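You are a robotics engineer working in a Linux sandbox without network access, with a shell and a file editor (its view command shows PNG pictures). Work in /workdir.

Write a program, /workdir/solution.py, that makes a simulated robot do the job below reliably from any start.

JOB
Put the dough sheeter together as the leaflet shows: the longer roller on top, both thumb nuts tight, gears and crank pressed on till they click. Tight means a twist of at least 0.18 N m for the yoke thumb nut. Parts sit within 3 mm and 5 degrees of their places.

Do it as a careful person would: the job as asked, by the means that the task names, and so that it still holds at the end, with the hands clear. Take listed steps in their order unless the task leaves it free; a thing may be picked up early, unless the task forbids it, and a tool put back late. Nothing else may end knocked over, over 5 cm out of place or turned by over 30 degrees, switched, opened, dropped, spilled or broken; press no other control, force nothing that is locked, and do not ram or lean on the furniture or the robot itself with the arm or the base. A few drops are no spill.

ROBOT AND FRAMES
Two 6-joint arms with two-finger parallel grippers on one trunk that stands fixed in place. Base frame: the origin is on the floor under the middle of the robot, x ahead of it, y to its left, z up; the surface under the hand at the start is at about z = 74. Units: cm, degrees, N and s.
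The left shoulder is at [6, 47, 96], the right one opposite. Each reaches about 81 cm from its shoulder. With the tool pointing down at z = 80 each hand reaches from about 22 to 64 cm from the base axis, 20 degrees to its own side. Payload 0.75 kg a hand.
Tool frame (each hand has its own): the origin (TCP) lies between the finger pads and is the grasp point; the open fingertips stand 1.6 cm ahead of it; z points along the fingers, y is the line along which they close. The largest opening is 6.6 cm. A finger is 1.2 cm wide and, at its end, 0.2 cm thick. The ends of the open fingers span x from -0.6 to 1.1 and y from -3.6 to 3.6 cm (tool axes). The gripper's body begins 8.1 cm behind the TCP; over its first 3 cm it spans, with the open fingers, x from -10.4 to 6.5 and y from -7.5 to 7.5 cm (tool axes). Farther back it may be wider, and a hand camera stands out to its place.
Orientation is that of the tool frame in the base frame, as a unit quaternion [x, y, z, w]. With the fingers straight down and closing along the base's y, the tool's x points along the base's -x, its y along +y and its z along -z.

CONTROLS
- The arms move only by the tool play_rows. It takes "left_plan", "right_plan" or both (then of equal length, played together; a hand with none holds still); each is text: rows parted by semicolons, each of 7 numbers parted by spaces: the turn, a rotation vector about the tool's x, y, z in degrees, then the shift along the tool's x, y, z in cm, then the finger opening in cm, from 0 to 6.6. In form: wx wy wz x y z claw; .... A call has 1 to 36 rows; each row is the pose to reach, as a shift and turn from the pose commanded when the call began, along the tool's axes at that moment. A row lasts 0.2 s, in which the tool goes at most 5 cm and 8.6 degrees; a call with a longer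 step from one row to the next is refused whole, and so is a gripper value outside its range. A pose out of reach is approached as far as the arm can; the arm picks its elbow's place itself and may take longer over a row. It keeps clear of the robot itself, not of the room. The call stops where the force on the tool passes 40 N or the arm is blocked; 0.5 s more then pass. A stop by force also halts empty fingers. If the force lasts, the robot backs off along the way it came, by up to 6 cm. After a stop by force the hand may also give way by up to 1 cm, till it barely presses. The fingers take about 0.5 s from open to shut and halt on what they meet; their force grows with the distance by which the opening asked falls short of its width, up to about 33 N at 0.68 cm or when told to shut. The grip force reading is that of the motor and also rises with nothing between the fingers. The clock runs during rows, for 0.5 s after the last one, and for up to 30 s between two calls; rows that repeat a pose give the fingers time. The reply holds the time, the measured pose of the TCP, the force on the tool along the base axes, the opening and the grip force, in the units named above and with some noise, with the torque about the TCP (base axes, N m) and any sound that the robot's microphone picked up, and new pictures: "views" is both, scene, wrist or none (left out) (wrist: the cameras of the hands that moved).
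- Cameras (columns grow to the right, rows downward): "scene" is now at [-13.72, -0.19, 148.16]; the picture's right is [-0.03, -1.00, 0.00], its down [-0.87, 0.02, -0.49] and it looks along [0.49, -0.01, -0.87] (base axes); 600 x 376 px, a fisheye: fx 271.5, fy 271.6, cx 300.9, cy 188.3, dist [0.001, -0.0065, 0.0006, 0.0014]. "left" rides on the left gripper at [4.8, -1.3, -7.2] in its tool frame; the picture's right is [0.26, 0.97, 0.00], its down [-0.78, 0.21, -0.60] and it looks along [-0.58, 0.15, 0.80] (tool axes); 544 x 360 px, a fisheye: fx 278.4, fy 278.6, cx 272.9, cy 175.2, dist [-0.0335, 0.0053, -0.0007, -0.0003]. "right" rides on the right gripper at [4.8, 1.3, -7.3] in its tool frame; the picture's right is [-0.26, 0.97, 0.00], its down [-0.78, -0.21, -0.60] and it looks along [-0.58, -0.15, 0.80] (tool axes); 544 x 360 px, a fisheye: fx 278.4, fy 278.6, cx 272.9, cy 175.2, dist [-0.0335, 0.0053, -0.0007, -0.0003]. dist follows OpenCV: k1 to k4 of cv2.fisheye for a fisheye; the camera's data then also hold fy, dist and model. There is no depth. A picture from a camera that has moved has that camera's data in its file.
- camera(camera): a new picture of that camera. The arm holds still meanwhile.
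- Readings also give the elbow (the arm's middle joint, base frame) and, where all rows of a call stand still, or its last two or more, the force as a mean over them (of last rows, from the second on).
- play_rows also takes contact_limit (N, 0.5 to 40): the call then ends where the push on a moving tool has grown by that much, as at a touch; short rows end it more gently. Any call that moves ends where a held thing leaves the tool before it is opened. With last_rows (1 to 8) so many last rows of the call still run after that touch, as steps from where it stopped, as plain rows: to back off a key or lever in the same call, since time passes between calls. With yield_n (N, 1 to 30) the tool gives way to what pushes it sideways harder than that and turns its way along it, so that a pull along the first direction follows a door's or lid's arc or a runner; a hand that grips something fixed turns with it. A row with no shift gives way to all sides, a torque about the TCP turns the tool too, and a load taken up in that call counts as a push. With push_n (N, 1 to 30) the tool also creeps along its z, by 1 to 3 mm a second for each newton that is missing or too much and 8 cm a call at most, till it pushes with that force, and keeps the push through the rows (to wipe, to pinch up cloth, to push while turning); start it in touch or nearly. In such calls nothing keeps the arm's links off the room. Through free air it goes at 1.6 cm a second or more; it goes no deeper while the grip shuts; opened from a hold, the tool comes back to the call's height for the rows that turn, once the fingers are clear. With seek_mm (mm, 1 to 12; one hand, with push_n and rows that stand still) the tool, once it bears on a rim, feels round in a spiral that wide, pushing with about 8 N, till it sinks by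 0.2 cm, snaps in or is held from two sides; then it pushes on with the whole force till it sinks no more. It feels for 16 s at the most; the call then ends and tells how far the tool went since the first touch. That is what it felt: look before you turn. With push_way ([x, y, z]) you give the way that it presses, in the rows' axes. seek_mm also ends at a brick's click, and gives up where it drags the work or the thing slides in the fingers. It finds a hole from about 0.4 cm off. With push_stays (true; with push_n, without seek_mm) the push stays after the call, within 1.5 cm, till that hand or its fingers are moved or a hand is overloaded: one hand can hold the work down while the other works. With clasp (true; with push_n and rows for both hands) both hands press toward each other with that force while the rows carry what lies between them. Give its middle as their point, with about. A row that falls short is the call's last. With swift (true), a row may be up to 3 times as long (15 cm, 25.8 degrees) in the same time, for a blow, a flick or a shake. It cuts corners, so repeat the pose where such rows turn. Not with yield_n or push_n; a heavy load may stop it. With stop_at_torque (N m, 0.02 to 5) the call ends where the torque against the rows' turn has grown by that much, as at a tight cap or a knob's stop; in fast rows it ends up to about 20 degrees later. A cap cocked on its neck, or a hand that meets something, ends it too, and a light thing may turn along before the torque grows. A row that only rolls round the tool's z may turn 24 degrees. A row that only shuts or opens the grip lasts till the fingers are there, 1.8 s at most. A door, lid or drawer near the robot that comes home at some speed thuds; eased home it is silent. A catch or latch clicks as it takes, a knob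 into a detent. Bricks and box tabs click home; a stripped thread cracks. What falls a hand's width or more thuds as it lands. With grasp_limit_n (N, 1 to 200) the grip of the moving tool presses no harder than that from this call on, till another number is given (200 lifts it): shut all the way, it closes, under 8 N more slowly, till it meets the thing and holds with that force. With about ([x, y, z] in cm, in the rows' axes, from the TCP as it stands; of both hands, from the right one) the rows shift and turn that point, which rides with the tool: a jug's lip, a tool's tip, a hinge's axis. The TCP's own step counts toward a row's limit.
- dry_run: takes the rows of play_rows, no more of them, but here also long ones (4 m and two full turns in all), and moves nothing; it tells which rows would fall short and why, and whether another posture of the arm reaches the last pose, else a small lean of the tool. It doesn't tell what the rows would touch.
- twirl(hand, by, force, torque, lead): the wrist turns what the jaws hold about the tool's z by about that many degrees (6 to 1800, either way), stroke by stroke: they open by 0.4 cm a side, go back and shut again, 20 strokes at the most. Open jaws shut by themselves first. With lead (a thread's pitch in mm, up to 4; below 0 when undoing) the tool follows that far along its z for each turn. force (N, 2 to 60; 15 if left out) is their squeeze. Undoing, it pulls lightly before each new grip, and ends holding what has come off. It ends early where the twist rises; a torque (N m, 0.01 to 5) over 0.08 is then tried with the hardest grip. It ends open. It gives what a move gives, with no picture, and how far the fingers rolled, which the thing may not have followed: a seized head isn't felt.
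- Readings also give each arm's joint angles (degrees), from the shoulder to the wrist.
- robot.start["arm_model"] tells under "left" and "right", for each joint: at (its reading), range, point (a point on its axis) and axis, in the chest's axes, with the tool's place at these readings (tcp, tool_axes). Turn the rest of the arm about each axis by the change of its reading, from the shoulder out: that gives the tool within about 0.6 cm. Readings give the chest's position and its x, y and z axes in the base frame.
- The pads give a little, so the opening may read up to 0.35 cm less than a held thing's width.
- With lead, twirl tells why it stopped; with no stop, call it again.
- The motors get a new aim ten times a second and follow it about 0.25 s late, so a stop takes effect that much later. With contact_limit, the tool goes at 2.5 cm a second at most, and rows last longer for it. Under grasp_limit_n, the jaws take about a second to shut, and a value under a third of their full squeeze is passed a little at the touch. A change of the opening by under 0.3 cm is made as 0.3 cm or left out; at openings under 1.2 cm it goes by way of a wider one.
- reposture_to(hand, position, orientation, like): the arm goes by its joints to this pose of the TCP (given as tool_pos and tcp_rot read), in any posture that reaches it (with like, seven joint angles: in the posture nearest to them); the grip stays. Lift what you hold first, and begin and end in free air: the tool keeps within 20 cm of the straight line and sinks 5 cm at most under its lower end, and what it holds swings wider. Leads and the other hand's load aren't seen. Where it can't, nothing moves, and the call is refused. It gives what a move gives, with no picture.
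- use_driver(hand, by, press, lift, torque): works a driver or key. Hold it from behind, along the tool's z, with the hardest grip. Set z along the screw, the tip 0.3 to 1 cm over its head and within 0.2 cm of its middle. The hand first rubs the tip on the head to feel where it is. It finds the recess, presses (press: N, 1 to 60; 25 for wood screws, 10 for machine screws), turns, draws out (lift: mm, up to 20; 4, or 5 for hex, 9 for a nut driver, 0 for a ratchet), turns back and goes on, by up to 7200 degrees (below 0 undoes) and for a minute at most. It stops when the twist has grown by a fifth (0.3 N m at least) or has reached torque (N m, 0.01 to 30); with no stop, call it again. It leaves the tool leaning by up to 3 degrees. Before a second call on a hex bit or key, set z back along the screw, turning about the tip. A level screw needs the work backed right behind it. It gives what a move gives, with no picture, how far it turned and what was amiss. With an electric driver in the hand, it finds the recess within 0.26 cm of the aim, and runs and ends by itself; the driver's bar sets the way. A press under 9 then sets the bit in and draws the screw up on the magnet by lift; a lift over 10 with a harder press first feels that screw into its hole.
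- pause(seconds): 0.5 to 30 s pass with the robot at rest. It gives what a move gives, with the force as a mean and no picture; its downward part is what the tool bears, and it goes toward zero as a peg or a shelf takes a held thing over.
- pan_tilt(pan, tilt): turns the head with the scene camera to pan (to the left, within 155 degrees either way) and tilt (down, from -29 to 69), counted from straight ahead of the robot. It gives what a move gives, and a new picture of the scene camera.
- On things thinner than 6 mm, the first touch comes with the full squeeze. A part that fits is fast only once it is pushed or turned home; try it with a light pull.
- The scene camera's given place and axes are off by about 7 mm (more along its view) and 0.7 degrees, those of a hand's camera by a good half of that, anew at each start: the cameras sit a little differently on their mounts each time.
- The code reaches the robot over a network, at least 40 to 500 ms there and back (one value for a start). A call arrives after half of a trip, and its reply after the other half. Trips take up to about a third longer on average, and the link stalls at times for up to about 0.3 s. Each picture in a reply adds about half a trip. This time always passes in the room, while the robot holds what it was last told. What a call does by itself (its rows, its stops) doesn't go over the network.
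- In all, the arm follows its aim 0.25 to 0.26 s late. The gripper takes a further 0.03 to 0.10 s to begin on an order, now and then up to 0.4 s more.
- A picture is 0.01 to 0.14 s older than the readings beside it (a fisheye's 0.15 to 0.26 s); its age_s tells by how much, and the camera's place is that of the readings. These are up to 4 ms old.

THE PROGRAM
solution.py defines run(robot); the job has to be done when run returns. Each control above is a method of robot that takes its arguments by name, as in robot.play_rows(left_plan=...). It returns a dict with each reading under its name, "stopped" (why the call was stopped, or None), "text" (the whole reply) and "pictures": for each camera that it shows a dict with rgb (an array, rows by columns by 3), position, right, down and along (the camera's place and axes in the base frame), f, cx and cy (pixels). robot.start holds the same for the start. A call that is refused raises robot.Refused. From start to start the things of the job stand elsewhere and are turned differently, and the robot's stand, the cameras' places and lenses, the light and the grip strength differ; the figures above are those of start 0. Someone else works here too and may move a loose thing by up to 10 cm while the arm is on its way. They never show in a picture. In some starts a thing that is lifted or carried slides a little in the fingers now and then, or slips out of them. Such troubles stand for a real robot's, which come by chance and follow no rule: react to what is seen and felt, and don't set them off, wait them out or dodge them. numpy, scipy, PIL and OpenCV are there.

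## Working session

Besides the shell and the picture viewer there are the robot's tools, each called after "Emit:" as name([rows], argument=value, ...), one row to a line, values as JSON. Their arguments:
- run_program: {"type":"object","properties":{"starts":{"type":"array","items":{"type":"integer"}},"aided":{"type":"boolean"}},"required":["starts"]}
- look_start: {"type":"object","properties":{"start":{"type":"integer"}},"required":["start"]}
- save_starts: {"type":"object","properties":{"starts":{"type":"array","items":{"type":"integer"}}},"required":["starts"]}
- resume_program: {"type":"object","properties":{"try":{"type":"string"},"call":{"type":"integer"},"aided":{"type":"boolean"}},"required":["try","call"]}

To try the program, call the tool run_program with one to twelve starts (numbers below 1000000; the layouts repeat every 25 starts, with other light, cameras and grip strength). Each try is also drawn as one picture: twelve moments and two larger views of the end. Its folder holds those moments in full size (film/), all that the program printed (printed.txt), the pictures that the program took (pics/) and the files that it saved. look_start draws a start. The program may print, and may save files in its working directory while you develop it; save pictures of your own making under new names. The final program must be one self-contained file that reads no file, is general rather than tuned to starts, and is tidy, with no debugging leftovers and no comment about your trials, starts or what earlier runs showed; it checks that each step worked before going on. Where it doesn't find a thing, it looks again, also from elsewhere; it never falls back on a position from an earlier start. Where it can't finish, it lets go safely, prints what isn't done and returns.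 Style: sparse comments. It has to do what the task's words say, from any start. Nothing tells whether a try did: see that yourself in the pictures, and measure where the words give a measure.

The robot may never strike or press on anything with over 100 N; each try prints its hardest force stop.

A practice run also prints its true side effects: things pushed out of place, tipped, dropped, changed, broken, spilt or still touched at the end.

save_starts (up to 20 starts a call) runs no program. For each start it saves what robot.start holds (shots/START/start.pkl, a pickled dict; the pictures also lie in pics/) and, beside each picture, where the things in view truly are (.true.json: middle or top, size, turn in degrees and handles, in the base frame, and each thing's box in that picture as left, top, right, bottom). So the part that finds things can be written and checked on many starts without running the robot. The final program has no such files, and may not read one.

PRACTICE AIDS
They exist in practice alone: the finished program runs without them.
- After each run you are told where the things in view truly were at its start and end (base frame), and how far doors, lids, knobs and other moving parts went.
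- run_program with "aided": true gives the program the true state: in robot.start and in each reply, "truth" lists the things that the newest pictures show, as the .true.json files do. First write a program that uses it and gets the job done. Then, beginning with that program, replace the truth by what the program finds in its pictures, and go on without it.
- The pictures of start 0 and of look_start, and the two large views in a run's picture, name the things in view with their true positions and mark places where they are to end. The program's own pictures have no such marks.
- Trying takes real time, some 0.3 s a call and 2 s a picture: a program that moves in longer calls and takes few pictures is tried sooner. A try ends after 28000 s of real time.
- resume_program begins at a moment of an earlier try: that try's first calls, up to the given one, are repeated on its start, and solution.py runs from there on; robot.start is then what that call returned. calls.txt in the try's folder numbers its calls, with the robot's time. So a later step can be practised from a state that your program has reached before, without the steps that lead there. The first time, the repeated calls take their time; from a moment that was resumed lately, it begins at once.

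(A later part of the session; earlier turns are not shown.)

Emit:
run_program(starts=[0,8,13])

```text
start 0: the program ran to its end; ended at 393 s after 273 calls; force stops 0; side effects: none; picture: runs/008_start0/film.png
truly, at the start (base frame, cm): brass bottom bearing middle [28.8, 24.3, 74.7], turned 95.0 degrees; brass bottom bearing middle [27.6, 18.6, 74.7], turned 106.0 degrees; white middle bearing middle [52.1, 2.7, 75.9], turned 28.0 degrees; white middle bearing middle [23.3, -0.6, 75.9], turned 21.0 degrees; black top bearing middle [27.5, 10.7, 75.7], turned 163.0 degrees; black top bearing middle [61.3, 7.8, 75.7], turned -173.0 degrees; lower sheeter roller middle [42.8, 20.7, 76.6], turned 13.0 degrees; upper sheeter roller middle [50.5, 21.7, 76.6], turned -167.0 degrees; green sheeter yoke middle [50.6, -28.2, 74.5], turned -100.0 degrees; green sheeter yoke middle [37.8, -38.2, 74.5], turned -52.0 degrees; yoke thumb nut middle [66.1, -27.7, 74.6], turned -149.0 degrees; yoke thumb nut middle [43.8, -21.2, 74.6], turned 88.0 degrees; white sheeter gear middle [49.5, -54.8, 75.1], turned -161.0 degrees; red sheeter gear middle [32.7, -28.1, 75.1], turned 70.0 degrees; sheeter crank middle [57.7, -8.6, 75.0], turned 36.0 degrees; roller rest middle [46.4, 22.5, 74.7], turned -77.0 degrees
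truly, at the end (base frame, cm): brass bottom bearing middle [28.8, 24.3, 74.7], turned 95.0 degrees; brass bottom bearing middle [27.6, 18.6, 74.7], turned 106.0 degrees; white middle bearing middle [23.3, -0.6, 75.9], turned 21.0 degrees; black top bearing middle [27.5, 10.7, 75.7], turned 163.0 degrees; black top bearing middle [61.3, 7.8, 75.7], turned -173.0 degrees; lower sheeter roller middle [42.8, 20.7, 76.6], turned 13.0 degrees; upper sheeter roller middle [50.5, 21.7, 76.6], turned -167.0 degrees; green sheeter yoke middle [50.6, -28.2, 74.5], turned -100.0 degrees; green sheeter yoke middle [37.8, -38.2, 74.5], turned -52.0 degrees; yoke thumb nut middle [66.1, -27.7, 74.6], turned -149.0 degrees; yoke thumb nut middle [43.8, -21.2, 74.6], turned 88.0 degrees; white sheeter gear middle [49.5, -54.8, 75.1], turned -161.0 degrees; red sheeter gear middle [32.7, -28.1, 75.1], turned 70.0 degrees; sheeter crank middle [57.7, -8.6, 75.0], turned 36.0 degrees; roller rest middle [46.4, 22.5, 74.7], turned -77.0 degrees

start 8: the program ran to its end; ended at 359 s after 277 calls; force stops 0; side effects: none; picture: runs/008_start8/film.png
truly, at the start (base frame, cm): brass bottom bearing middle [38.3, 14.5, 74.7], turned 152.0 degrees; brass bottom bearing middle [28.4, -6.4, 74.7], turned 124.0 degrees; white middle bearing middle [27.7, 39.1, 75.9], turned 57.0 degrees; white middle bearing middle [40.1, 36.2, 75.9], turned -74.0 degrees; black top bearing middle [27.2, 25.2, 75.7], turned -137.0 degrees; black top bearing middle [46.6, 12.7, 75.7], turned 51.0 degrees; lower sheeter roller middle [54.9, 21.8, 76.6], turned 2.0 degrees; upper sheeter roller middle [62.6, 21.3, 76.6], turned -178.0 degrees; green sheeter yoke middle [39.3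, -31.2, 74.5], turned 126.0 degrees; yoke thumb nut middle [61.3, -41.2, 74.6], turned -73.0 degrees; yoke thumb nut middle [66.8, -9.9, 74.6], turned -160.0 degrees; white sheeter gear middle [42.0, -21.1, 75.1], turned -75.0 degrees; red sheeter gear middle [31.1, -29.2, 75.1], turned -72.0 degrees; sheeter crank middle [35.9, -44.1, 75.0], turned -135.0 degrees; roller rest middle [58.7, 22.9, 74.7], turned -88.0 degrees
truly, at the end (base frame, cm): brass bottom bearing middle [38.3, 14.5, 74.7], turned 152.0 degrees; brass bottom bearing middle [28.4, -6.4, 74.7], turned 124.0 degrees; white middle bearing middle [27.7, 39.1, 75.9], turned 57.0 degrees; white middle bearing middle [40.1, 36.2, 75.9], turned -74.0 degrees; black top bearing middle [27.2, 25.2, 75.7], turned -137.0 degrees; black top bearing middle [46.6, 12.7, 75.7], turned 51.0 degrees; lower sheeter roller middle [54.9, 21.8, 76.6], turned 2.0 degrees; upper sheeter roller middle [62.6, 21.3, 76.6], turned -178.0 degrees; green sheeter yoke middle [60.5, -1.1, 74.5], turned 10.0 degrees; green sheeter yoke middle [39.3, -31.2, 74.5], turned 126.0 degrees; yoke thumb nut middle [61.3, -41.2, 74.6], turned -73.0 degrees; yoke thumb nut middle [66.8, -9.9, 74.6], turned -160.0 degrees; white sheeter gear middle [42.0, -21.1, 75.1], turned -75.0 degrees; red sheeter gear middle [31.1, -29.2, 75.1], turned -72.0 degrees; sheeter crank middle [35.9, -44.1, 75.0], turned -135.0 degrees; roller rest middle [58.7, 22.9, 74.7], turned -88.0 degrees

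start 13: the program ran to its end; ended at 432 s after 273 calls; force stops 0; side effects: none; picture: runs/008_start13/film.png
truly, at the start (base frame, cm): brass bottom bearing middle [30.8, 2.7, 74.7], turned -111.0 degrees; brass bottom bearing middle [42.8, 12.1, 74.7], turned -123.0 degrees; white middle bearing middle [60.4, 11.8, 75.9], turned 72.0 degrees; white middle bearing middle [65.6, 26.4, 75.9], turned -37.0 degrees; black top bearing middle [39.3, -0.7, 75.7], turned -146.0 degrees; black top bearing middle [41.0, 35.0, 75.7], turned 36.0 degrees; lower sheeter roller middle [48.8, 30.7, 76.6], turned 4.0 degrees; upper sheeter roller middle [56.5, 30.6, 76.6], turned -176.0 degrees; green sheeter yoke middle [48.9, -16.4, 74.5], turned -110.0 degrees; green sheeter yoke middle [40.0, -31.9, 74.5], turned -79.0 degrees; yoke thumb nut middle [38.6, -21.7, 74.6], turned -138.0 degrees; yoke thumb nut middle [37.2, -11.6, 74.6], turned 158.0 degrees; white sheeter gear middle [34.5, -38.6, 75.1], turned -134.0 degrees; red sheeter gear middle [62.1, -19.4, 75.1], turned 141.0 degrees; sheeter crank middle [59.3, -32.4, 75.0], turned -169.0 degrees; roller rest middle [52.5, 32.0, 74.7], turned -86.0 degrees
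truly, at the end (base frame, cm): brass bottom bearing middle [30.8, 2.7, 74.7], turned -111.0 degrees; brass bottom bearing middle [42.8, 12.1, 74.7], turned -123.0 degrees; white middle bearing middle [60.4, 11.8, 75.9], turned 72.0 degrees; white middle bearing middle [65.6, 26.4, 75.9], turned -37.0 degrees; black top bearing middle [39.3, -0.7, 75.7], turned -146.0 degrees; black top bearing middle [41.0, 35.0, 75.7], turned 36.0 degrees; lower sheeter roller middle [48.8, 30.7, 76.6], turned 4.0 degrees; upper sheeter roller middle [56.5, 30.6, 76.6], turned -176.0 degrees; green sheeter yoke middle [48.9, -16.4, 74.5], turned -110.0 degrees; green sheeter yoke middle [40.0, -31.9, 74.5], turned -79.0 degrees; yoke thumb nut middle [38.6, -21.7, 74.6], turned -138.0 degrees; yoke thumb nut middle [37.2, -11.6, 74.6], turned 158.0 degrees; white sheeter gear middle [34.5, -38.6, 75.1], turned -134.0 degrees; red sheeter gear middle [62.1, -19.4, 75.1], turned 141.0 degrees; sheeter crank middle [59.3, -32.4, 75.0], turned -169.0 degrees; roller rest middle [52.5, 32.0, 74.7], turned -86.0 degrees
```

```bash
cd /workdir; ls; ls dev; wc -l dev/*.py
```

```text
dev
pics
runs
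shots
solution.py
start0
tmp
__pycache__
ba0.py
crop.py
fg0.py
fg1.py
fg2.py
fr0.py
fr1.py
frs.py
kin.py
mont.py
mv.py
parts0.py
shapefit.py
vis.py
   44 dev/ba0.py
   13 dev/crop.py
   43 dev/fg0.py
   31 dev/fg1.py
   33 dev/fg2.py
   16 dev/fr0.py
   34 dev/fr1.py
   35 dev/frs.py
   68 dev/kin.py
   14 dev/mont.py
   48 dev/mv.py
   78 dev/parts0.py
   67 dev/shapefit.py
  116 dev/vis.py
  640 total
```

```bash
cd /workdir; cat dev/kin.py dev/vis.py
```

```text
import numpy as np
from scipy.spatial.transform import Rotation as Rot
SIDE={'left':-1,'right':1}
SH={'left':np.array([6.,47,96]),'right':np.array([6.,-47,96])}
L1=np.hypot(5.955,30);A0=np.arctan2(5.955,30);L2=30.;L3=19.97
LO=np.array([-175,-104,2,-175,-105,-175.]);HI=np.array([175,70,178,175,126,175.])
def Rz(a): c,s=np.cos(a),np.sin(a);return np.array([[c,-s,0],[s,c,0],[0,0,1.]])
def Ry(a): c,s=np.cos(a),np.sin(a);return np.array([[c,0,s],[0,1.,0],[-s,0,c]])
def Rx(a): c,s=np.cos(a),np.sin(a);return np.array([[1.,0,0],[0,c,-s],[0,s,c]])
def q6(q): return np.array([q[0],q[1],q[3],q[4],q[5],q[6]],float) if len(q)==7 else np.array(q,float)
def q7(q): return [float(x) for x in (q[0],q[1],0,q[2],q[3],q[4],q[5])]
def fk(h,q,full=False):
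    s=SIDE[h];q=np.radians(q6(q))
    R1=Rz(s*q[0])@Ry(q[1]);E=SH[h]+R1@np.array([5.955,0,30])
    R2=R1@Ry(q[2]);W=E+R2[:,2]*L2
    R=R2@Rz(s*q[3])@Ry(q[4])@Rz(s*q[5])
    p=W+R[:,2]*L3
    return (p,R,E,W) if full else (p,R)
def ik(h,p,R,flip=False):
    s=SIDE[h];d=p-L3*R[:,2]-SH[h]
    a=np.arctan2(d[1],d[0]);r=np.hypot(d[0],d[1]);D=np.linalg.norm(d)
    c=(D*D-L1*L1-L2*L2)/(2*L1*L2)
    if abs(c)>1: return None
    b=np.arccos(c)
    t1=np.arctan2(r,d[2])-np.arctan2(L2*np.sin(b),L1+L2*c)
    q2=t1-A0;q3=b+A0
    M=(Rz(a)@Ry(q2+q3)).T@R
    q5=np.arccos(np.clip(M[2,2],-1,1));q4=np.arctan2(M[1,2],M[0,2]);q6_=np.arctan2(M[2,1],-M[2,0])
    if flip: q5=-q5;q4+=np.pi;q6_+=np.pi
    w=lambda x:(x+np.pi)%(2*np.pi)-np.pi
    return np.degrees([s*a,q2,q3,s*w(q4),q5,s*w(q6_)])
def margin(q):
    if q is None: return -99
    m=np.minimum(q-LO,HI-q); m[2]=min(q[2]-11.3-10,178-q[2])
    return m.min()
CAM = {'left': (np.array([4.8,-1.3,-7.2]), Rot.from_matrix(np.array([[0.26,0.97,0],[-0.78,0.21,-0.6],[-0.58,0.15,0.8]]).T).as_matrix()),
       'right': (np.array([4.8,1.3,-7.3]), Rot.from_matrix(np.array([[-0.26,0.97,0],[-0.78,-0.21,-0.6],[-0.58,-0.15,0.8]]).T).as_matrix())}
def look_poses(h,eye,target):
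    eye=np.array(eye,float)
    z=np.array(target,float)-eye;z/=np.linalg.norm(z)
    y=np.array([0.3,0,1.]);y-=z*(y@z);y/=np.linalg.norm(y)
    out=[]
    for roll in range(-180,180,10):
        Rc=np.column_stack([np.cross(y,z),y,z])@Rz(np.radians(roll))
        Rt=Rc@CAM[h][1].T;p=eye-Rt@CAM[h][0]
        q=ik(h,p,Rt)
        if margin(q)>3 and abs(q[3])<120: out.append((roll,p,Rt,q))
    return sorted(out,key=lambda o:abs(o[0]))
def unproject(pic,uv):
    uv=np.atleast_2d(np.array(uv,float))
    x=(uv[:,0]-pic['cx'])/pic['f'];y=(uv[:,1]-pic['cy'])/pic['fy']
    td=np.hypot(x,y)+1e-12;t=td.copy();k=pic['dist']
    for _ in range(6):
        t2=t*t;t=td/(1+t2*(k[0]+t2*(k[1]+t2*(k[2]+t2*k[3]))))
    s=np.sin(t)/td
    return np.c_[x*s,y*s,np.cos(t)]
def project_cam(pic,P):
    r=np.hypot(P[...,0],P[...,1])+1e-12;t=np.arctan2(r,P[...,2]);t2=t*t;k=pic['dist']
    td=t*(1+t2*(k[0]+t2*(k[1]+t2*(k[2]+t2*k[3]))))
    return np.stack([pic['cx']+pic['f']*td*P[...,0]/r,pic['cy']+pic['fy']*td*P[...,1]/r],-1)
def camR(pic): return np.column_stack([pic['right'],pic['down'],pic['along']])
def project(pic,P): return project_cam(pic,(np.array(P,float)-pic['position'])@camR(pic))
def load(path):
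    import json,cv2
    d=json.load(open(path[:-4]+'.json'))
    d={k:(np.array(v) if isinstance(v,list) else v) for k,v in d.items()}
    d['rgb']=cv2.imread(path)[...,::-1].copy()
    return d
import numpy as np, cv2
from scipy.spatial import ConvexHull
from kin import *

def box(x0,x1,y0,y1,z0,z1):
    return np.array([[x,y,z] for x in (x0,x1) for y in (y0,y1) for z in (z0,z1)],float)
def prism(poly,a,b,axis=2):
    P=np.array([[u,v,w] for u,v in poly for w in (a,b)],float)
    return P[:,{2:[0,1,2],0:[2,0,1],1:[0,2,1]}[axis]]
def cyl(r,a,b,at=(0,0),axis=2,n=24,r2=None):
    t=np.arange(n)*2*np.pi/n;k=2/(1+np.cos(np.pi/n)) if n>8 else 1
    P=np.vstack([np.c_[at[0]+k*rr*np.cos(t),at[1]+k*rr*np.sin(t),np.full(n,w)] for rr,w in ((r,a),(r if r2 is None else r2,b))])
    return P[:,{2:[0,1,2],0:[2,0,1],1:[0,2,1]}[axis]]

class Shape:
    """Union of convex solids, with sample points along its edges."""
    def __init__(s,solids,step=0.25,marks=(),mute=()):
        s.solids=solids;planes=[];S=[];base=0
        s.V=np.vstack(list(solids)+[m[0] for m in marks])
        def along(a,b,A,B,k):
            m=max(1,int(round(np.linalg.norm(s.V[b]-s.V[a])/step)))
            S.extend(np.r_[a,b,t,A,B,k] for t in (np.arange(m)+.5)/m)
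        for k,V in enumerate(solids):
            h=ConvexHull(V);eq=np.round(h.equations,5)+0.0
            planes.append(eq[np.unique(np.round(eq,3)+0.0,axis=0,return_index=True)[1]])
            for i,nb in enumerate(h.neighbors if k not in mute else ()):
                for j in nb:
                    if j>i and eq[i,:3]@eq[j,:3]<0.9995:
                        a,b=np.intersect1d(h.simplices[i],h.simplices[j])+base
                        along(a,b,eq[i,:3],eq[j,:3],k)
            base+=len(V)
        for V,n in marks:
            for i in range(len(V)): along(base+i,base+(i+1)%len(V),n,n,-1)
            base+=len(V)
        s.planes=np.vstack(planes);s.first=np.cumsum([0]+[len(p) for p in planes[:-1]])
        S=np.array(S).reshape(-1,10);a,b=s.V[S[:,0].astype(int)],s.V[S[:,1].astype(int)]
        P=a+S[:,2:3]*(b-a);T=unit(b-a);A,B=S[:,3:6],S[:,6:9]
        out=unit(A+B);side=np.cross(T,out)
        n=sum(s.inside(P+0.02*(np.cos(t)*out+np.sin(t)*side)).astype(int) for t in (np.arange(12)+.3)*np.pi/6)
        mark=S[:,9]<0;smooth=((A*B).sum(1)>0.9)&~mark
        k=mark|np.where(smooth,n<=6,(n!=6)&(n<11))
        s.P,s.T,s.A,s.B,s.owner,s.sil=P[k],T[k],A[k],B[k],S[k,9].astype(int),smooth[k]
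        s.abt=S[k,:3];s.hollow=((n>6)&~mark)[k]
    def inside(s,P):
        return (np.maximum.reduceat(P@s.planes[:,:3].T+s.planes[:,3],s.first,axis=1)<0).any(1)
    def hides(s,eye,P,grow=-0.01):
        d0=(s.planes[:,:3]@eye+s.planes[:,3]-grow)[None];d1=P@s.planes[:,:3].T+s.planes[:,3]-grow
        t=d0/np.where(np.abs(d0-d1)<1e-9,1e-9,d0-d1)
        enter=np.maximum.reduceat(np.where(d0>0,np.where(d1>0,2,t),0),s.first,axis=1)
        leave=np.minimum.reduceat(np.where((d1>0)&(d0<=0),t,1),s.first,axis=1)
        return (enter<leave).any(1)
    def visible(s,eye):
        v=eye-s.P;a=(v*s.A).sum(1)>0;b=(v*s.B).sum(1)>0
        i=np.flatnonzero(np.where(s.sil,a!=b,a|b))
        return i[~s.hides(eye,s.P[i])]
def unit(v): return v/(np.linalg.norm(v,axis=-1,keepdims=True)+1e-12)
def ring(r,w,at=(0,0),axis=2,sign=1,n=16):
    return cyl(r,w,w,at,axis,n)[:n],sign*np.eye(3)[axis]
def gradients(pic,blur=0.8):
    key=('grad',blur)
    if key not in pic:
        im=cv2.GaussianBlur(pic['rgb'].astype(np.float32),(0,0),blur)
        gx=cv2.Sobel(im,-1,1,0,scale=1/8);gy=cv2.Sobel(im,-1,0,1,scale=1/8)
        pic[key]=gx,gy
    return pic[key]
def candidates(pic,uv,nrm,reach,K=4,blur=0.8):
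    gx,gy=gradients(pic,blur)
    d=np.arange(-reach-1,reach+1.1,0.5);tan=nrm[:,::-1]*[1,-1]
    g=h=0
    for o in (-1.2,0,1.2):
        m=(uv[:,None]+d[None,:,None]*nrm[:,None]+o*tan[:,None]).astype(np.float32)
        X=cv2.remap(gx,m,None,cv2.INTER_CUBIC);Y=cv2.remap(gy,m,None,cv2.INTER_CUBIC)
        g=g+(X*nrm[:,0,None,None]+Y*nrm[:,1,None,None])/3;h=h+(X*tan[:,0,None,None]+Y*tan[:,1,None,None])/3
    g2=(g*g).sum(2);h2=(h*h).sum(2);mag=np.sqrt(g2)
    a,b,c=mag[:,:-2],mag[:,1:-1],mag[:,2:]
    score=np.where((b>a)&(b>=c),(g2/(g2+12)*(g2/(g2+h2+1e-6))**3)[:,1:-1],0)
    pos=d[1:-1]+0.25*np.clip((a-c)/(a-2*b+c-1e-9),-1,1)
    best=np.argsort(-score*np.exp(-0.5*(pos/reach)**2),axis=1)[:,:K]
    return np.take_along_axis(pos,best,1),np.take_along_axis(score,best,1)
def lines(pic,sh,T,block=(),mask=None):
    """Visible edge samples: indices, pixels, image normals and d(offset)/d(point in camera)."""
    i=sh.visible(inv(T)[:3,3]);P=app(T,sh.P[i]);uv=project_cam(pic,P)
    H,W=pic['rgb'].shape[:2]
    ok=(uv[:,0]>3)&(uv[:,0]<W-4)&(uv[:,1]>3)&(uv[:,1]<H-4)&(P[:,2]>0.45*np.linalg.norm(P,axis=1))
    if mask is not None: ok[ok]=~mask[uv[ok,1].round().astype(int),uv[ok,0].round().astype(int)]
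    for other,To,grow in block:
        Ti=inv(To);ok[ok]=~other.hides(Ti[:3,3],app(Ti,P[ok]),grow)
    i,P,uv=i[ok],P[ok],uv[ok]
    J=np.stack([project_cam(pic,P+1e-3*e)-uv for e in np.eye(3)],2)*1e3
    t=np.einsum('nij,nj->ni',J,sh.T[i]@T[:3,:3].T);nrm=unit(t[:,::-1]*[1,-1])
    return i,P,uv,nrm,np.einsum('ni,nij->nj',nrm,J),np.linalg.norm(t,axis=1)
def soft(pos,score,pred,sigma):
    w=score*np.exp(-0.5*((pos-pred[:,None])/sigma)**2);tot=w.sum(1)
    return (w*pos).sum(1)/(tot+1e-9),tot/(tot+0.25)
def T4(R=np.eye(3),p=(0,0,0)):
    T=np.eye(4);T[:3,:3]=R;T[:3,3]=p;return T
def inv(T): return T4(T[:3,:3].T,-T[:3,:3].T@T[:3,3])
def app(T,P): return P@T[:3,:3].T+T[:3,3]
def twist(d): return T4(Rot.from_rotvec(d[3:]).as_matrix(),d[:3])
def draw(pic,items,sc=3,roi=None,rot=True,gamma=0.7):
    im=(255*(pic['rgb'][...,::-1]/255.)**gamma).astype(np.uint8)
    im=cv2.resize(im,None,fx=sc,fy=sc,interpolation=cv2.INTER_CUBIC)
    for it in items:
        sh,T=it[:2];col=it[2] if len(it)>2 else (255,0,255)
        i=sh.visible(inv(T)[:3,3])
        for u in project_cam(pic,app(T,sh.P[i])):
            cv2.circle(im,(int((u[0]+.5)*sc*8-4),int((u[1]+.5)*sc*8-4)),8,col,-1,cv2.LINE_AA,3)
    if roi is not None:
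        x0,y0,x1,y1=[int(v*sc) for v in roi]
        im=cv2.copyMakeBorder(im,1000,1000,1000,1000,0)[y0+1000:y1+1000,x0+1000:x1+1000]
    return im[::-1,::-1].copy() if rot else im
def tile(ims,cols):
    H=max(i.shape[0] for i in ims);W=max(i.shape[1] for i in ims)
    ims=[cv2.copyMakeBorder(i,0,H-i.shape[0],0,W-i.shape[1],0) for i in ims]
    while len(ims)%cols: ims.append(np.zeros_like(ims[0]))
    return np.vstack([np.hstack(ims[i:i+cols]) for i in range(0,len(ims),cols)])
```

```bash
cd /workdir; cat dev/parts0.py dev/frs.py dev/mv.py solution.py
```

```text
from shapefit import *
import pickle
PP=dict(wy=1.2,fx=.85,ft=1.15,fy=1.8,gr=.62,gd=.62,
 nr=1.25,nh=.3,yh=2.72,yr=.36,yc=.3,yl=4.,yw=.9,
 hub=1.,gb=.4,root=1.35,tip=2.2,tw=.27,tt=.1,gt=.8,
 rr=1.8,rl=6.5,jr=.6,j0=8.5,j1=9.,sr2=.4,
 chr=1.05,chl=1.4,cal=6.2,caw=.7,cat=.4,cgr=.85,cg0=.5,cg1=6,cgx=6.)
def bearing(p,h,top,bottom):
    r=p['gr'];S=[]
    for s in (1,-1):
        S+=[box(-p['ft'],p['ft'],*sorted((s*r,s*p['wy'])),0,h)]
        S+=[box(*sorted((t*p['fx'],t*p['ft'])),*sorted((s*p['wy'],s*p['fy'])),0,h) for t in (1,-1)]
    a=np.linspace(0,np.pi,7);y=r*np.cos(a);d=p['gd']*np.sin(a)
    for i in range(6):
        S+=[prism([(y[k],z) for k in (i,i+1) for z in (bottom*d[k],h-top*d[k])],-p['ft'],p['ft'],axis=0)]
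    return S,[]
def nut(p): return [cyl(p['nr'],0,1.2)],[ring(p['nh'],1.2)]
def yoke(p):
    c=p['yc'];w=p['yw'];l=p['yl']
    return [prism([(sx*a,sy*b) for sx in (1,-1) for sy in (1,-1) for a,b in ((w,l-c),(w-c,l))],0,1)],[ring(p['yr'],1,(0,s*p['yh'])) for s in (1,-1)]
def gear(p):
    S=[cyl(p['hub'],p['gt'],2.2),cyl(p['root'],0,p['gt'],n=20)]
    t=prism([(1.2,p['tw']),(1.2,-p['tw']),(1.75,p['tw']),(1.75,-p['tw']),(p['tip'],p['tt']),(p['tip'],-p['tt'])],0,p['gt'])
    return S+[t@Rz(k*np.pi/5).T for k in range(10)],[ring(p['gb'],2.2)]
def place(SM,T): return [app(T,s) for s in SM[0]],[(app(T,m),T[:3,:3]@n) for m,n in SM[1]]
def frame(p):
    g=lambda *k:[p[x] for x in k]
    bx,by,bz,y0,y1,xi,xo,top,floor,sx,px,sz,pz,sr,pr,ox,oy,orad,oz,barx0,barx1,barz,ly,lz0,lz1,cx0,cz0,cx1,cz1,cw=g(*'bx,by,bz,y0,y1,xi,xo,top,floor,sx,px,sz,pz,sr,pr,ox,oy,orad,oz,barx0,barx1,barz,ly,lz0,lz1,cx0,cz0,cx1,cz1,cw'.split(','))
    cy=(y0+y1)/2
    S=[box(-bx,bx,-by,by,0,bz),box(barx0,barx1,-y0,y0,bz,barz),prism([(cx0,cz0),(cx1,cz1),(cx1,cz1-.08),(cx0,cz0-.08)],-cw,cw,axis=1)]
    for s in (1,-1):
        a,b=sorted((s*y0,s*y1))
        S+=[box(-xo,xo,a,b,bz,floor),box(-xo,-xi,a,b,floor,top),box(xi,xo,a,b,floor,top)]
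        S+=[cyl(sr,top,sz-p['sc'],(-sx,s*cy)),cyl(sr,sz-p['sc'],sz,(-sx,s*cy),r2=p['st']),cyl(pr,top,pz-p['pc'],(px,s*cy)),cyl(pr,pz-p['pc'],pz,(px,s*cy),r2=p['pt'])]
        S+=[cyl(orad,bz,oz,(t*ox,s*oy),n=6) for t in (1,-1)]
    return S,[(np.array([[barx0-.03,-ly,lz0],[barx0-.03,ly,lz0],[barx0-.03,ly,lz1],[barx0-.03,-ly,lz1]]),np.array([-1.,0,0]))]
FP=pickle.load(open('/workdir/tmp/fg1.pkl','rb'))
src=open('/workdir/dev/fg1.py').read();exec(src[src.index('def finger'):src.index('views=[]')])
if __name__=='__main__':
    par,Ts=pickle.load(open('/workdir/tmp/fr1.pkl','rb'))
    P=dict(PP);sc=1.015
    P.update({k:v*sc for k,v in par.items()})
    for k in 'bz top floor sz pz oz barz lz0 lz1 cz0 cz1'.split(): P[k]-=.5
    P.update(sr=.3,pr=.3,sc=.2,pc=.2,st=.2,pt=.15,Fx=40,Fy=-4.8,Fa=0.)
    things=[('brass',28.8,24.3,95),('brass',27.6,18.6,106),('white',52.1,2.7,28),('white',23.3,-.6,21),('black',27.5,10.7,163),('black',61.3,7.8,-173),
      ('yoke',50.6,-28.2,-100),('yoke',37.8,-38.2,-52),('nut',66.1,-27.7,0),('nut',43.8,-21.2,0),('gear',49.5,-54.8,-161+18),('gear',32.7,-28.1,70)]
    def part(p,n): return {'brass':lambda:bearing(p,1.4,1,0),'white':lambda:bearing(p,3.7,1,1),'black':lambda:bearing(p,3.4,0,1),'yoke':lambda:yoke(p),'nut':lambda:nut(p),'gear':lambda:gear(p)}[n]()
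    FT=lambda p:T4(Rz(p['Fa']),[p['Fx'],p['Fy'],74])
    views=[];per={}
    fkeys=set(par)|{'sc','pc','st','pt','Fx','Fy','Fa'}
    fsh=Shape(frame(P)[0])
    for k,T in Ts.items():
        pic=load(f'/workdir/runs/006_start0/pics/{k}.png');mask=darkmask(pic)
        T=T@T4(p=[0,0,.5]);T[:3,3]*=sc;C=FT(P)@inv(T)
        cam=lambda p,k=k,C=C:inv(C@pose6(p,k))
        for i in range(6): P[f'{k}#{i}']=0.
        per[k]=[(pic,lambda p,cam=cam:(*frame(p),cam(p)@FT(p)),dict(mask=mask,keys=lambda x,k=k:x in fkeys or x.startswith(k)))]
        for j,(n,x,y,a) in enumerate(things):
            c=app(cam(P),np.array([x,y,75.]));u=project_cam(pic,c)
            if not(20<u[0]<524 and 10<u[1]<350 and np.linalg.norm(c)<45): continue
            P.update({f't{j}#{i}':0. for i in (0,1,5)})
            per[k].append((pic,lambda p,cam=cam,j=j,n=n,x=x,y=y,a=a:(*part(p,n),cam(p)@T4(Rz(np.radians(a)),[x,y,74])@pose6(p,f't{j}')),
               dict(mask=None if n=='black' else mask,block=lambda p,cam=cam:[(fsh,cam(p)@FT(p),.1)],keys=lambda x,k=k,j=j:x in PP or x.startswith(k) or x.startswith(f't{j}#'))))
        views+=per[k]
    free=[k for k in P if k in fkeys-{'cy','b0'} or '#' in k or k in 'wy fx gr gd nr nh yh yr yc hub gb root tip tw tt gt'.split()]
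    def sig(k):
        if k[0]=='t' and '#' in k: return .03 if k[-1]!='5' else .1
        if '#' in k: return 1 if int(k[-1])<3 else .05
        return .1 if k in PP or k in('sc','pc','st','pt','sr','pr') else .4
    P=genfit(views,P,free,sig,sched=(5,4,3,2,2))
    print({k:round(float(v),2) for k,v in P.items() if k[0]=='t' and '#' in k})
    pickle.dump(P,open('/workdir/tmp/parts0.pkl','wb'))
    ims=[]
    for k,roi in (('008_right',(20,30,544,200)),('034_right',(20,10,544,130)),('019_right',(20,30,544,330))):
        it=[]
        for pic,fn,_ in per[k]: S,M,T=fn(P);it.append((Shape(S,marks=M),T))
        ims.append(draw(pic,it,sc=2.8,roi=roi))
    cv2.imwrite('/workdir/tmp/m.png',np.vstack(ims))
from parts0 import *
P=pickle.load(open('/workdir/tmp/parts0.pkl','rb'))
P.update(bx=5.96,by=9.96,bz=1.15,y0=6.63,y1=8.18,xi=1.27,xo=3.98,top=14.78,floor=6.18,sx=2.7,px=2.7,sz=17,pz=15.8,sr=.28,pr=.28,sc=.15,pc=.1,st=.2,pt=.25)
S,M=frame(P);sh=Shape(S,marks=M,step=.5)
G=np.array([(x,y,1.2) for x in (-5.5,-4.7) for y in np.linspace(-8,8,9)]+[(x,y,1.2) for x in (-5,-2,1) for y in (-9.3,9.3)]+[(x,s*7.4,z) for x in (-2.7,2.7) for s in (1,-1) for z in (3,6,9,12,14)])
O=np.array([(-7.5,y,0) for y in np.linspace(-9,9,7)]+[(x,y,0) for x in (-5,-2,1) for y in (-11.5,11.5)]+[(x,y,9.7) for x in (5,8) for y in (-4,0,4)])
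out={};ims=[]
for s in range(25):
    d=pickle.load(open(f'/workdir/shots/{s}/start.pkl','rb'));pic=d['pictures']['scene']
    im=cv2.GaussianBlur(pic['rgb'],(0,0),1).astype(float);r,g,b=im.transpose(2,0,1)
    gr=np.clip(((g-r)/(g+r+10)-.1)*10,-1,1)*(im.max(2)-im.min(2)>10)
    X=np.stack(np.meshgrid(np.arange(30,62,.7),np.arange(-20,20,.7),np.radians(np.arange(-24,25,3))),-1).reshape(-1,3)
    def at(Q):
        c,sn=np.cos(X[:,2:]),np.sin(X[:,2:]);W=np.stack([X[:,:1]+c*Q[:,0]-sn*Q[:,1],X[:,1:2]+sn*Q[:,0]+c*Q[:,1],0*c+74+Q[:,2]],-1)
        u=project(pic,W).round().astype(int);return gr[np.clip(u[...,1],0,375),np.clip(u[...,0],0,599)].mean(1)
    sc=at(G)-at(O);x=X[sc.argmax()]
    C=inv(T4(camR(pic),pic['position']));p=dict(x=x[0],y=x[1],a=x[2])
    p=genfit([(pic,lambda p:(S,M,C@T4(Rz(p['a']),[p['x'],p['y'],74])),dict(mask=darkmask(pic)))],p,list(p),lambda k:1 if k!='a' else .1,sched=(3,2),verbose=False,step=.5)
    t={}
    for c in ['scene','left','right']:
        for x in __import__('json').load(open(f'/workdir/shots/{s}/pics/000_{c}.true.json'))['things']: t[(x['name'],tuple(x['centre']))]=x
    F=T4(Rz(p['a']),[p['x'],p['y'],74]);out[s]=(F,list(t.values()))
    dl=np.hypot(*(app(F,np.array([-2.7,7.4,0]))-SH['left'])[:2]);dr=np.hypot(*(app(F,np.array([-2.7,-7.4,0]))-SH['right'])[:2])
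    L=np.array([app(inv(F),np.array(x['centre']))[:2] for x in t.values() if 'leaflet' not in x['name']])
    gap=np.hypot(*np.maximum(np.abs(L)-[6,10],0).T).min()
    print(s,'frame %.1f %.1f yaw %.1f'%(p['x'],p['y'],np.degrees(p['a'])),'score %.2f'%sc.max(),'stud dist L %.1f R %.1f'%(dl,dr),'nearest part %.1f'%gap,L.min(0).round(),L.max(0).round())
pickle.dump(out,open('/workdir/tmp/layouts.pkl','wb'))
import itertools
im=np.full((700,1300,3),255,np.uint8)
col={'bra':(0,180,255),'whi':(160,160,160),'bla':(0,0,0),'low':(255,0,0),'upp':(255,150,0),'gre':(0,150,0),'yok':(0,100,200),'red':(0,0,255),'she':(200,0,200),'rol':(0,60,100),'dou':(100,100,0)}
for s,(F,t) in out.items():
    for x in t:
        q=app(inv(F),np.array(x['centre']));c=(int(650-q[1]*10),int(400-q[0]*10))
        cv2.circle(im,c,5,col[x['name'][:3]],-1 if 'gear' not in x['name'] else 2)
cv2.rectangle(im,(550,340),(750,460),(0,120,0),2);cv2.imwrite('/workdir/tmp/m.png',im)
from vis import *
import pickle
def rv(R): return Rot.from_matrix(R).as_rotvec()
def grid(x,y,z,d):
    ax=[np.linspace(a,b,max(1,int(np.ceil((b-a)/d))+1)) for a,b in (x,y,z)]
    return np.stack(np.meshgrid(*ax),-1).reshape(-1,3)
HAND=np.vstack([grid((-10.4,6.5),(-7.5,7.5),(-14,-8.1),2.5),grid((-2,2.5),(-6,6),(-8,-4),2),grid((-.5,1),(-4.5,4.5),(-3,1.6),1.5),grid((3.5,6.5),(-3,3),(-6,-6),1.5)])
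def clear(h,q,F):
    p,R,E,W=fk(h,q,True);P=HAND@R.T+p
    A=np.array([E+(W-E)*t for t in np.linspace(0,1,8)]+[W+(p-W)*t for t in (.15,.3)])
    def d(P):
        L=app(inv(F),P);out=[P[:,2]-79]
        for lo,hi in (((-6,-10,0),(10,10,11)),((-4,-8.2,0),(4,8.2,17)),((25,-32,0),(50,32,27))):
            out.append(np.linalg.norm(np.maximum(np.maximum(np.array(lo)-L,L-hi),0),axis=1))
        out.append(np.maximum(P[:,0]-18,P[:,2]-90))
        return np.min(out)
    return min(d(P),d(A)-4)
class Mv:
    def __init__(s,robot,F):
        s.r=robot;s.F=F;s.last=robot.start;s.log=[]
        s.cmd={h:s.pose(h) for h in SH}
    def pose(s,h): return T4(Rot.from_quat(s.last[h+'_tcp_rot']).as_matrix(),s.last[h+'_tool_pos'])
    def q(s,h): return q6(s.last[h+'_joint angles'])
    def sync(s,h,T):
        q=ik(h,T[:3,3],T[:3,:3])
        s.last=s.r.reposture_to(hand=h,position=T[:3,3].tolist(),orientation=Rot.from_matrix(T[:3,:3]).as_quat().tolist(),like=q7(q));s.cmd[h]=T
    def rows(s,h,Ts,w=6.6,**k):
        for i in range(0,len(Ts),36):
            D=[inv(s.cmd[h])@T for T in Ts[i:i+36]]
            txt=';'.join(' '.join('%.3f'%v for v in np.r_[np.degrees(rv(d[:3,:3])),d[:3,3],w]) for d in D)
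            s.last=s.r.play_rows(**{h+'_plan':txt},**k);s.cmd[h]=Ts[i:i+36][-1]
            if s.last['stopped']: print('STOP',s.last['stopped']);s.cmd[h]=s.pose(h);break
    def joint(s,h,q,check=True):
        q0=ik(h,s.cmd[h][:3,3],s.cmd[h][:3,:3]);qs=[q0+(q-q0)*t for t in np.linspace(0,1,200)]
        if check and min(clear(h,x,s.F) for x in qs[::8])<1.5: return False
        Ts=[];last=s.cmd[h]
        for x in qs:
            p,R=fk(h,x)
            if np.linalg.norm(p-last[:3,3])>3 or np.linalg.norm(rv(R.T@last[:3,:3]))>.115 or x is qs[-1]: last=T4(R,p);Ts.append(last)
        s.rows(h,Ts);return True
    def snap(s,h,tag,cam=None,wait=.5):
        if wait: s.last=s.r.pause(seconds=wait)
        pic=s.r.camera(camera=cam or h)['pictures'][cam or h]
        s.log.append(dict(h=h,tag=tag,pic=pic,cmd={k:v.copy() for k,v in s.cmd.items()},r={k:v for k,v in s.last.items() if k not in('pictures','text','arm_model')}))
    def save(s): pickle.dump(s.log,open('log.pkl','wb'))
def which(robot):
    import os
    return int(os.getcwd().split('start')[-1])%25
import sys; sys.path.insert(0,'/workdir/dev')
from mv import *
def run(robot):
    F=pickle.load(open('/workdir/tmp/layouts.pkl','rb'))[which(robot)][0]
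    m=Mv(robot,F);rng=np.random.default_rng(which(robot))
    for h in SH: m.sync(h,m.pose(h))
    home=np.array([10,-15,105,0,80,10.])
    for h in SH: m.joint(h,home,False)
    for h in SH:
        n=0;tries=0
        while n<22 and tries<4000:
            tries+=1
            a=rng.uniform(0,2*np.pi);e=np.radians(rng.uniform(20,85));d=rng.uniform(20,32)
            c=F[:3,3]+[0,0,9];eye=c+d*np.array([np.cos(a)*np.cos(e),np.sin(a)*np.cos(e),np.sin(e)])
            o=[x for x in look_poses(h,eye,c+rng.normal(0,2,3)) if x[3][4]>20 and abs(x[3][3])<85]
            if not o: continue
            q=o[rng.integers(len(o))][3]
            if clear(h,q,F)<2.5 or not m.joint(h,q): continue
            m.snap(h,'view');n+=1
            if n in(3,12):
                T0=m.cmd[h].copy()
                for d in [(.1,0,0),(.2,0,0),(.4,0,0),(.8,0,0),(.4,0,0),(0,0,0),(0,.2,0),(0,.4,0),(0,.8,0),(0,.4,0),(0,0,0),(0,0,.3),(0,0,.6),(0,0,1.2),(0,0,.6),(0,0,0)]:
                    m.rows(h,[T4(p=d)@T0]*2);m.snap(h,'step',wait=0)
        for k in range(200):
            v=home if k==0 else (m.q(h)+home)/2+rng.normal(0,20,6)
            if margin(v)>5 and m.joint(h,v) and m.joint(h,home): break
    m.save()
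```

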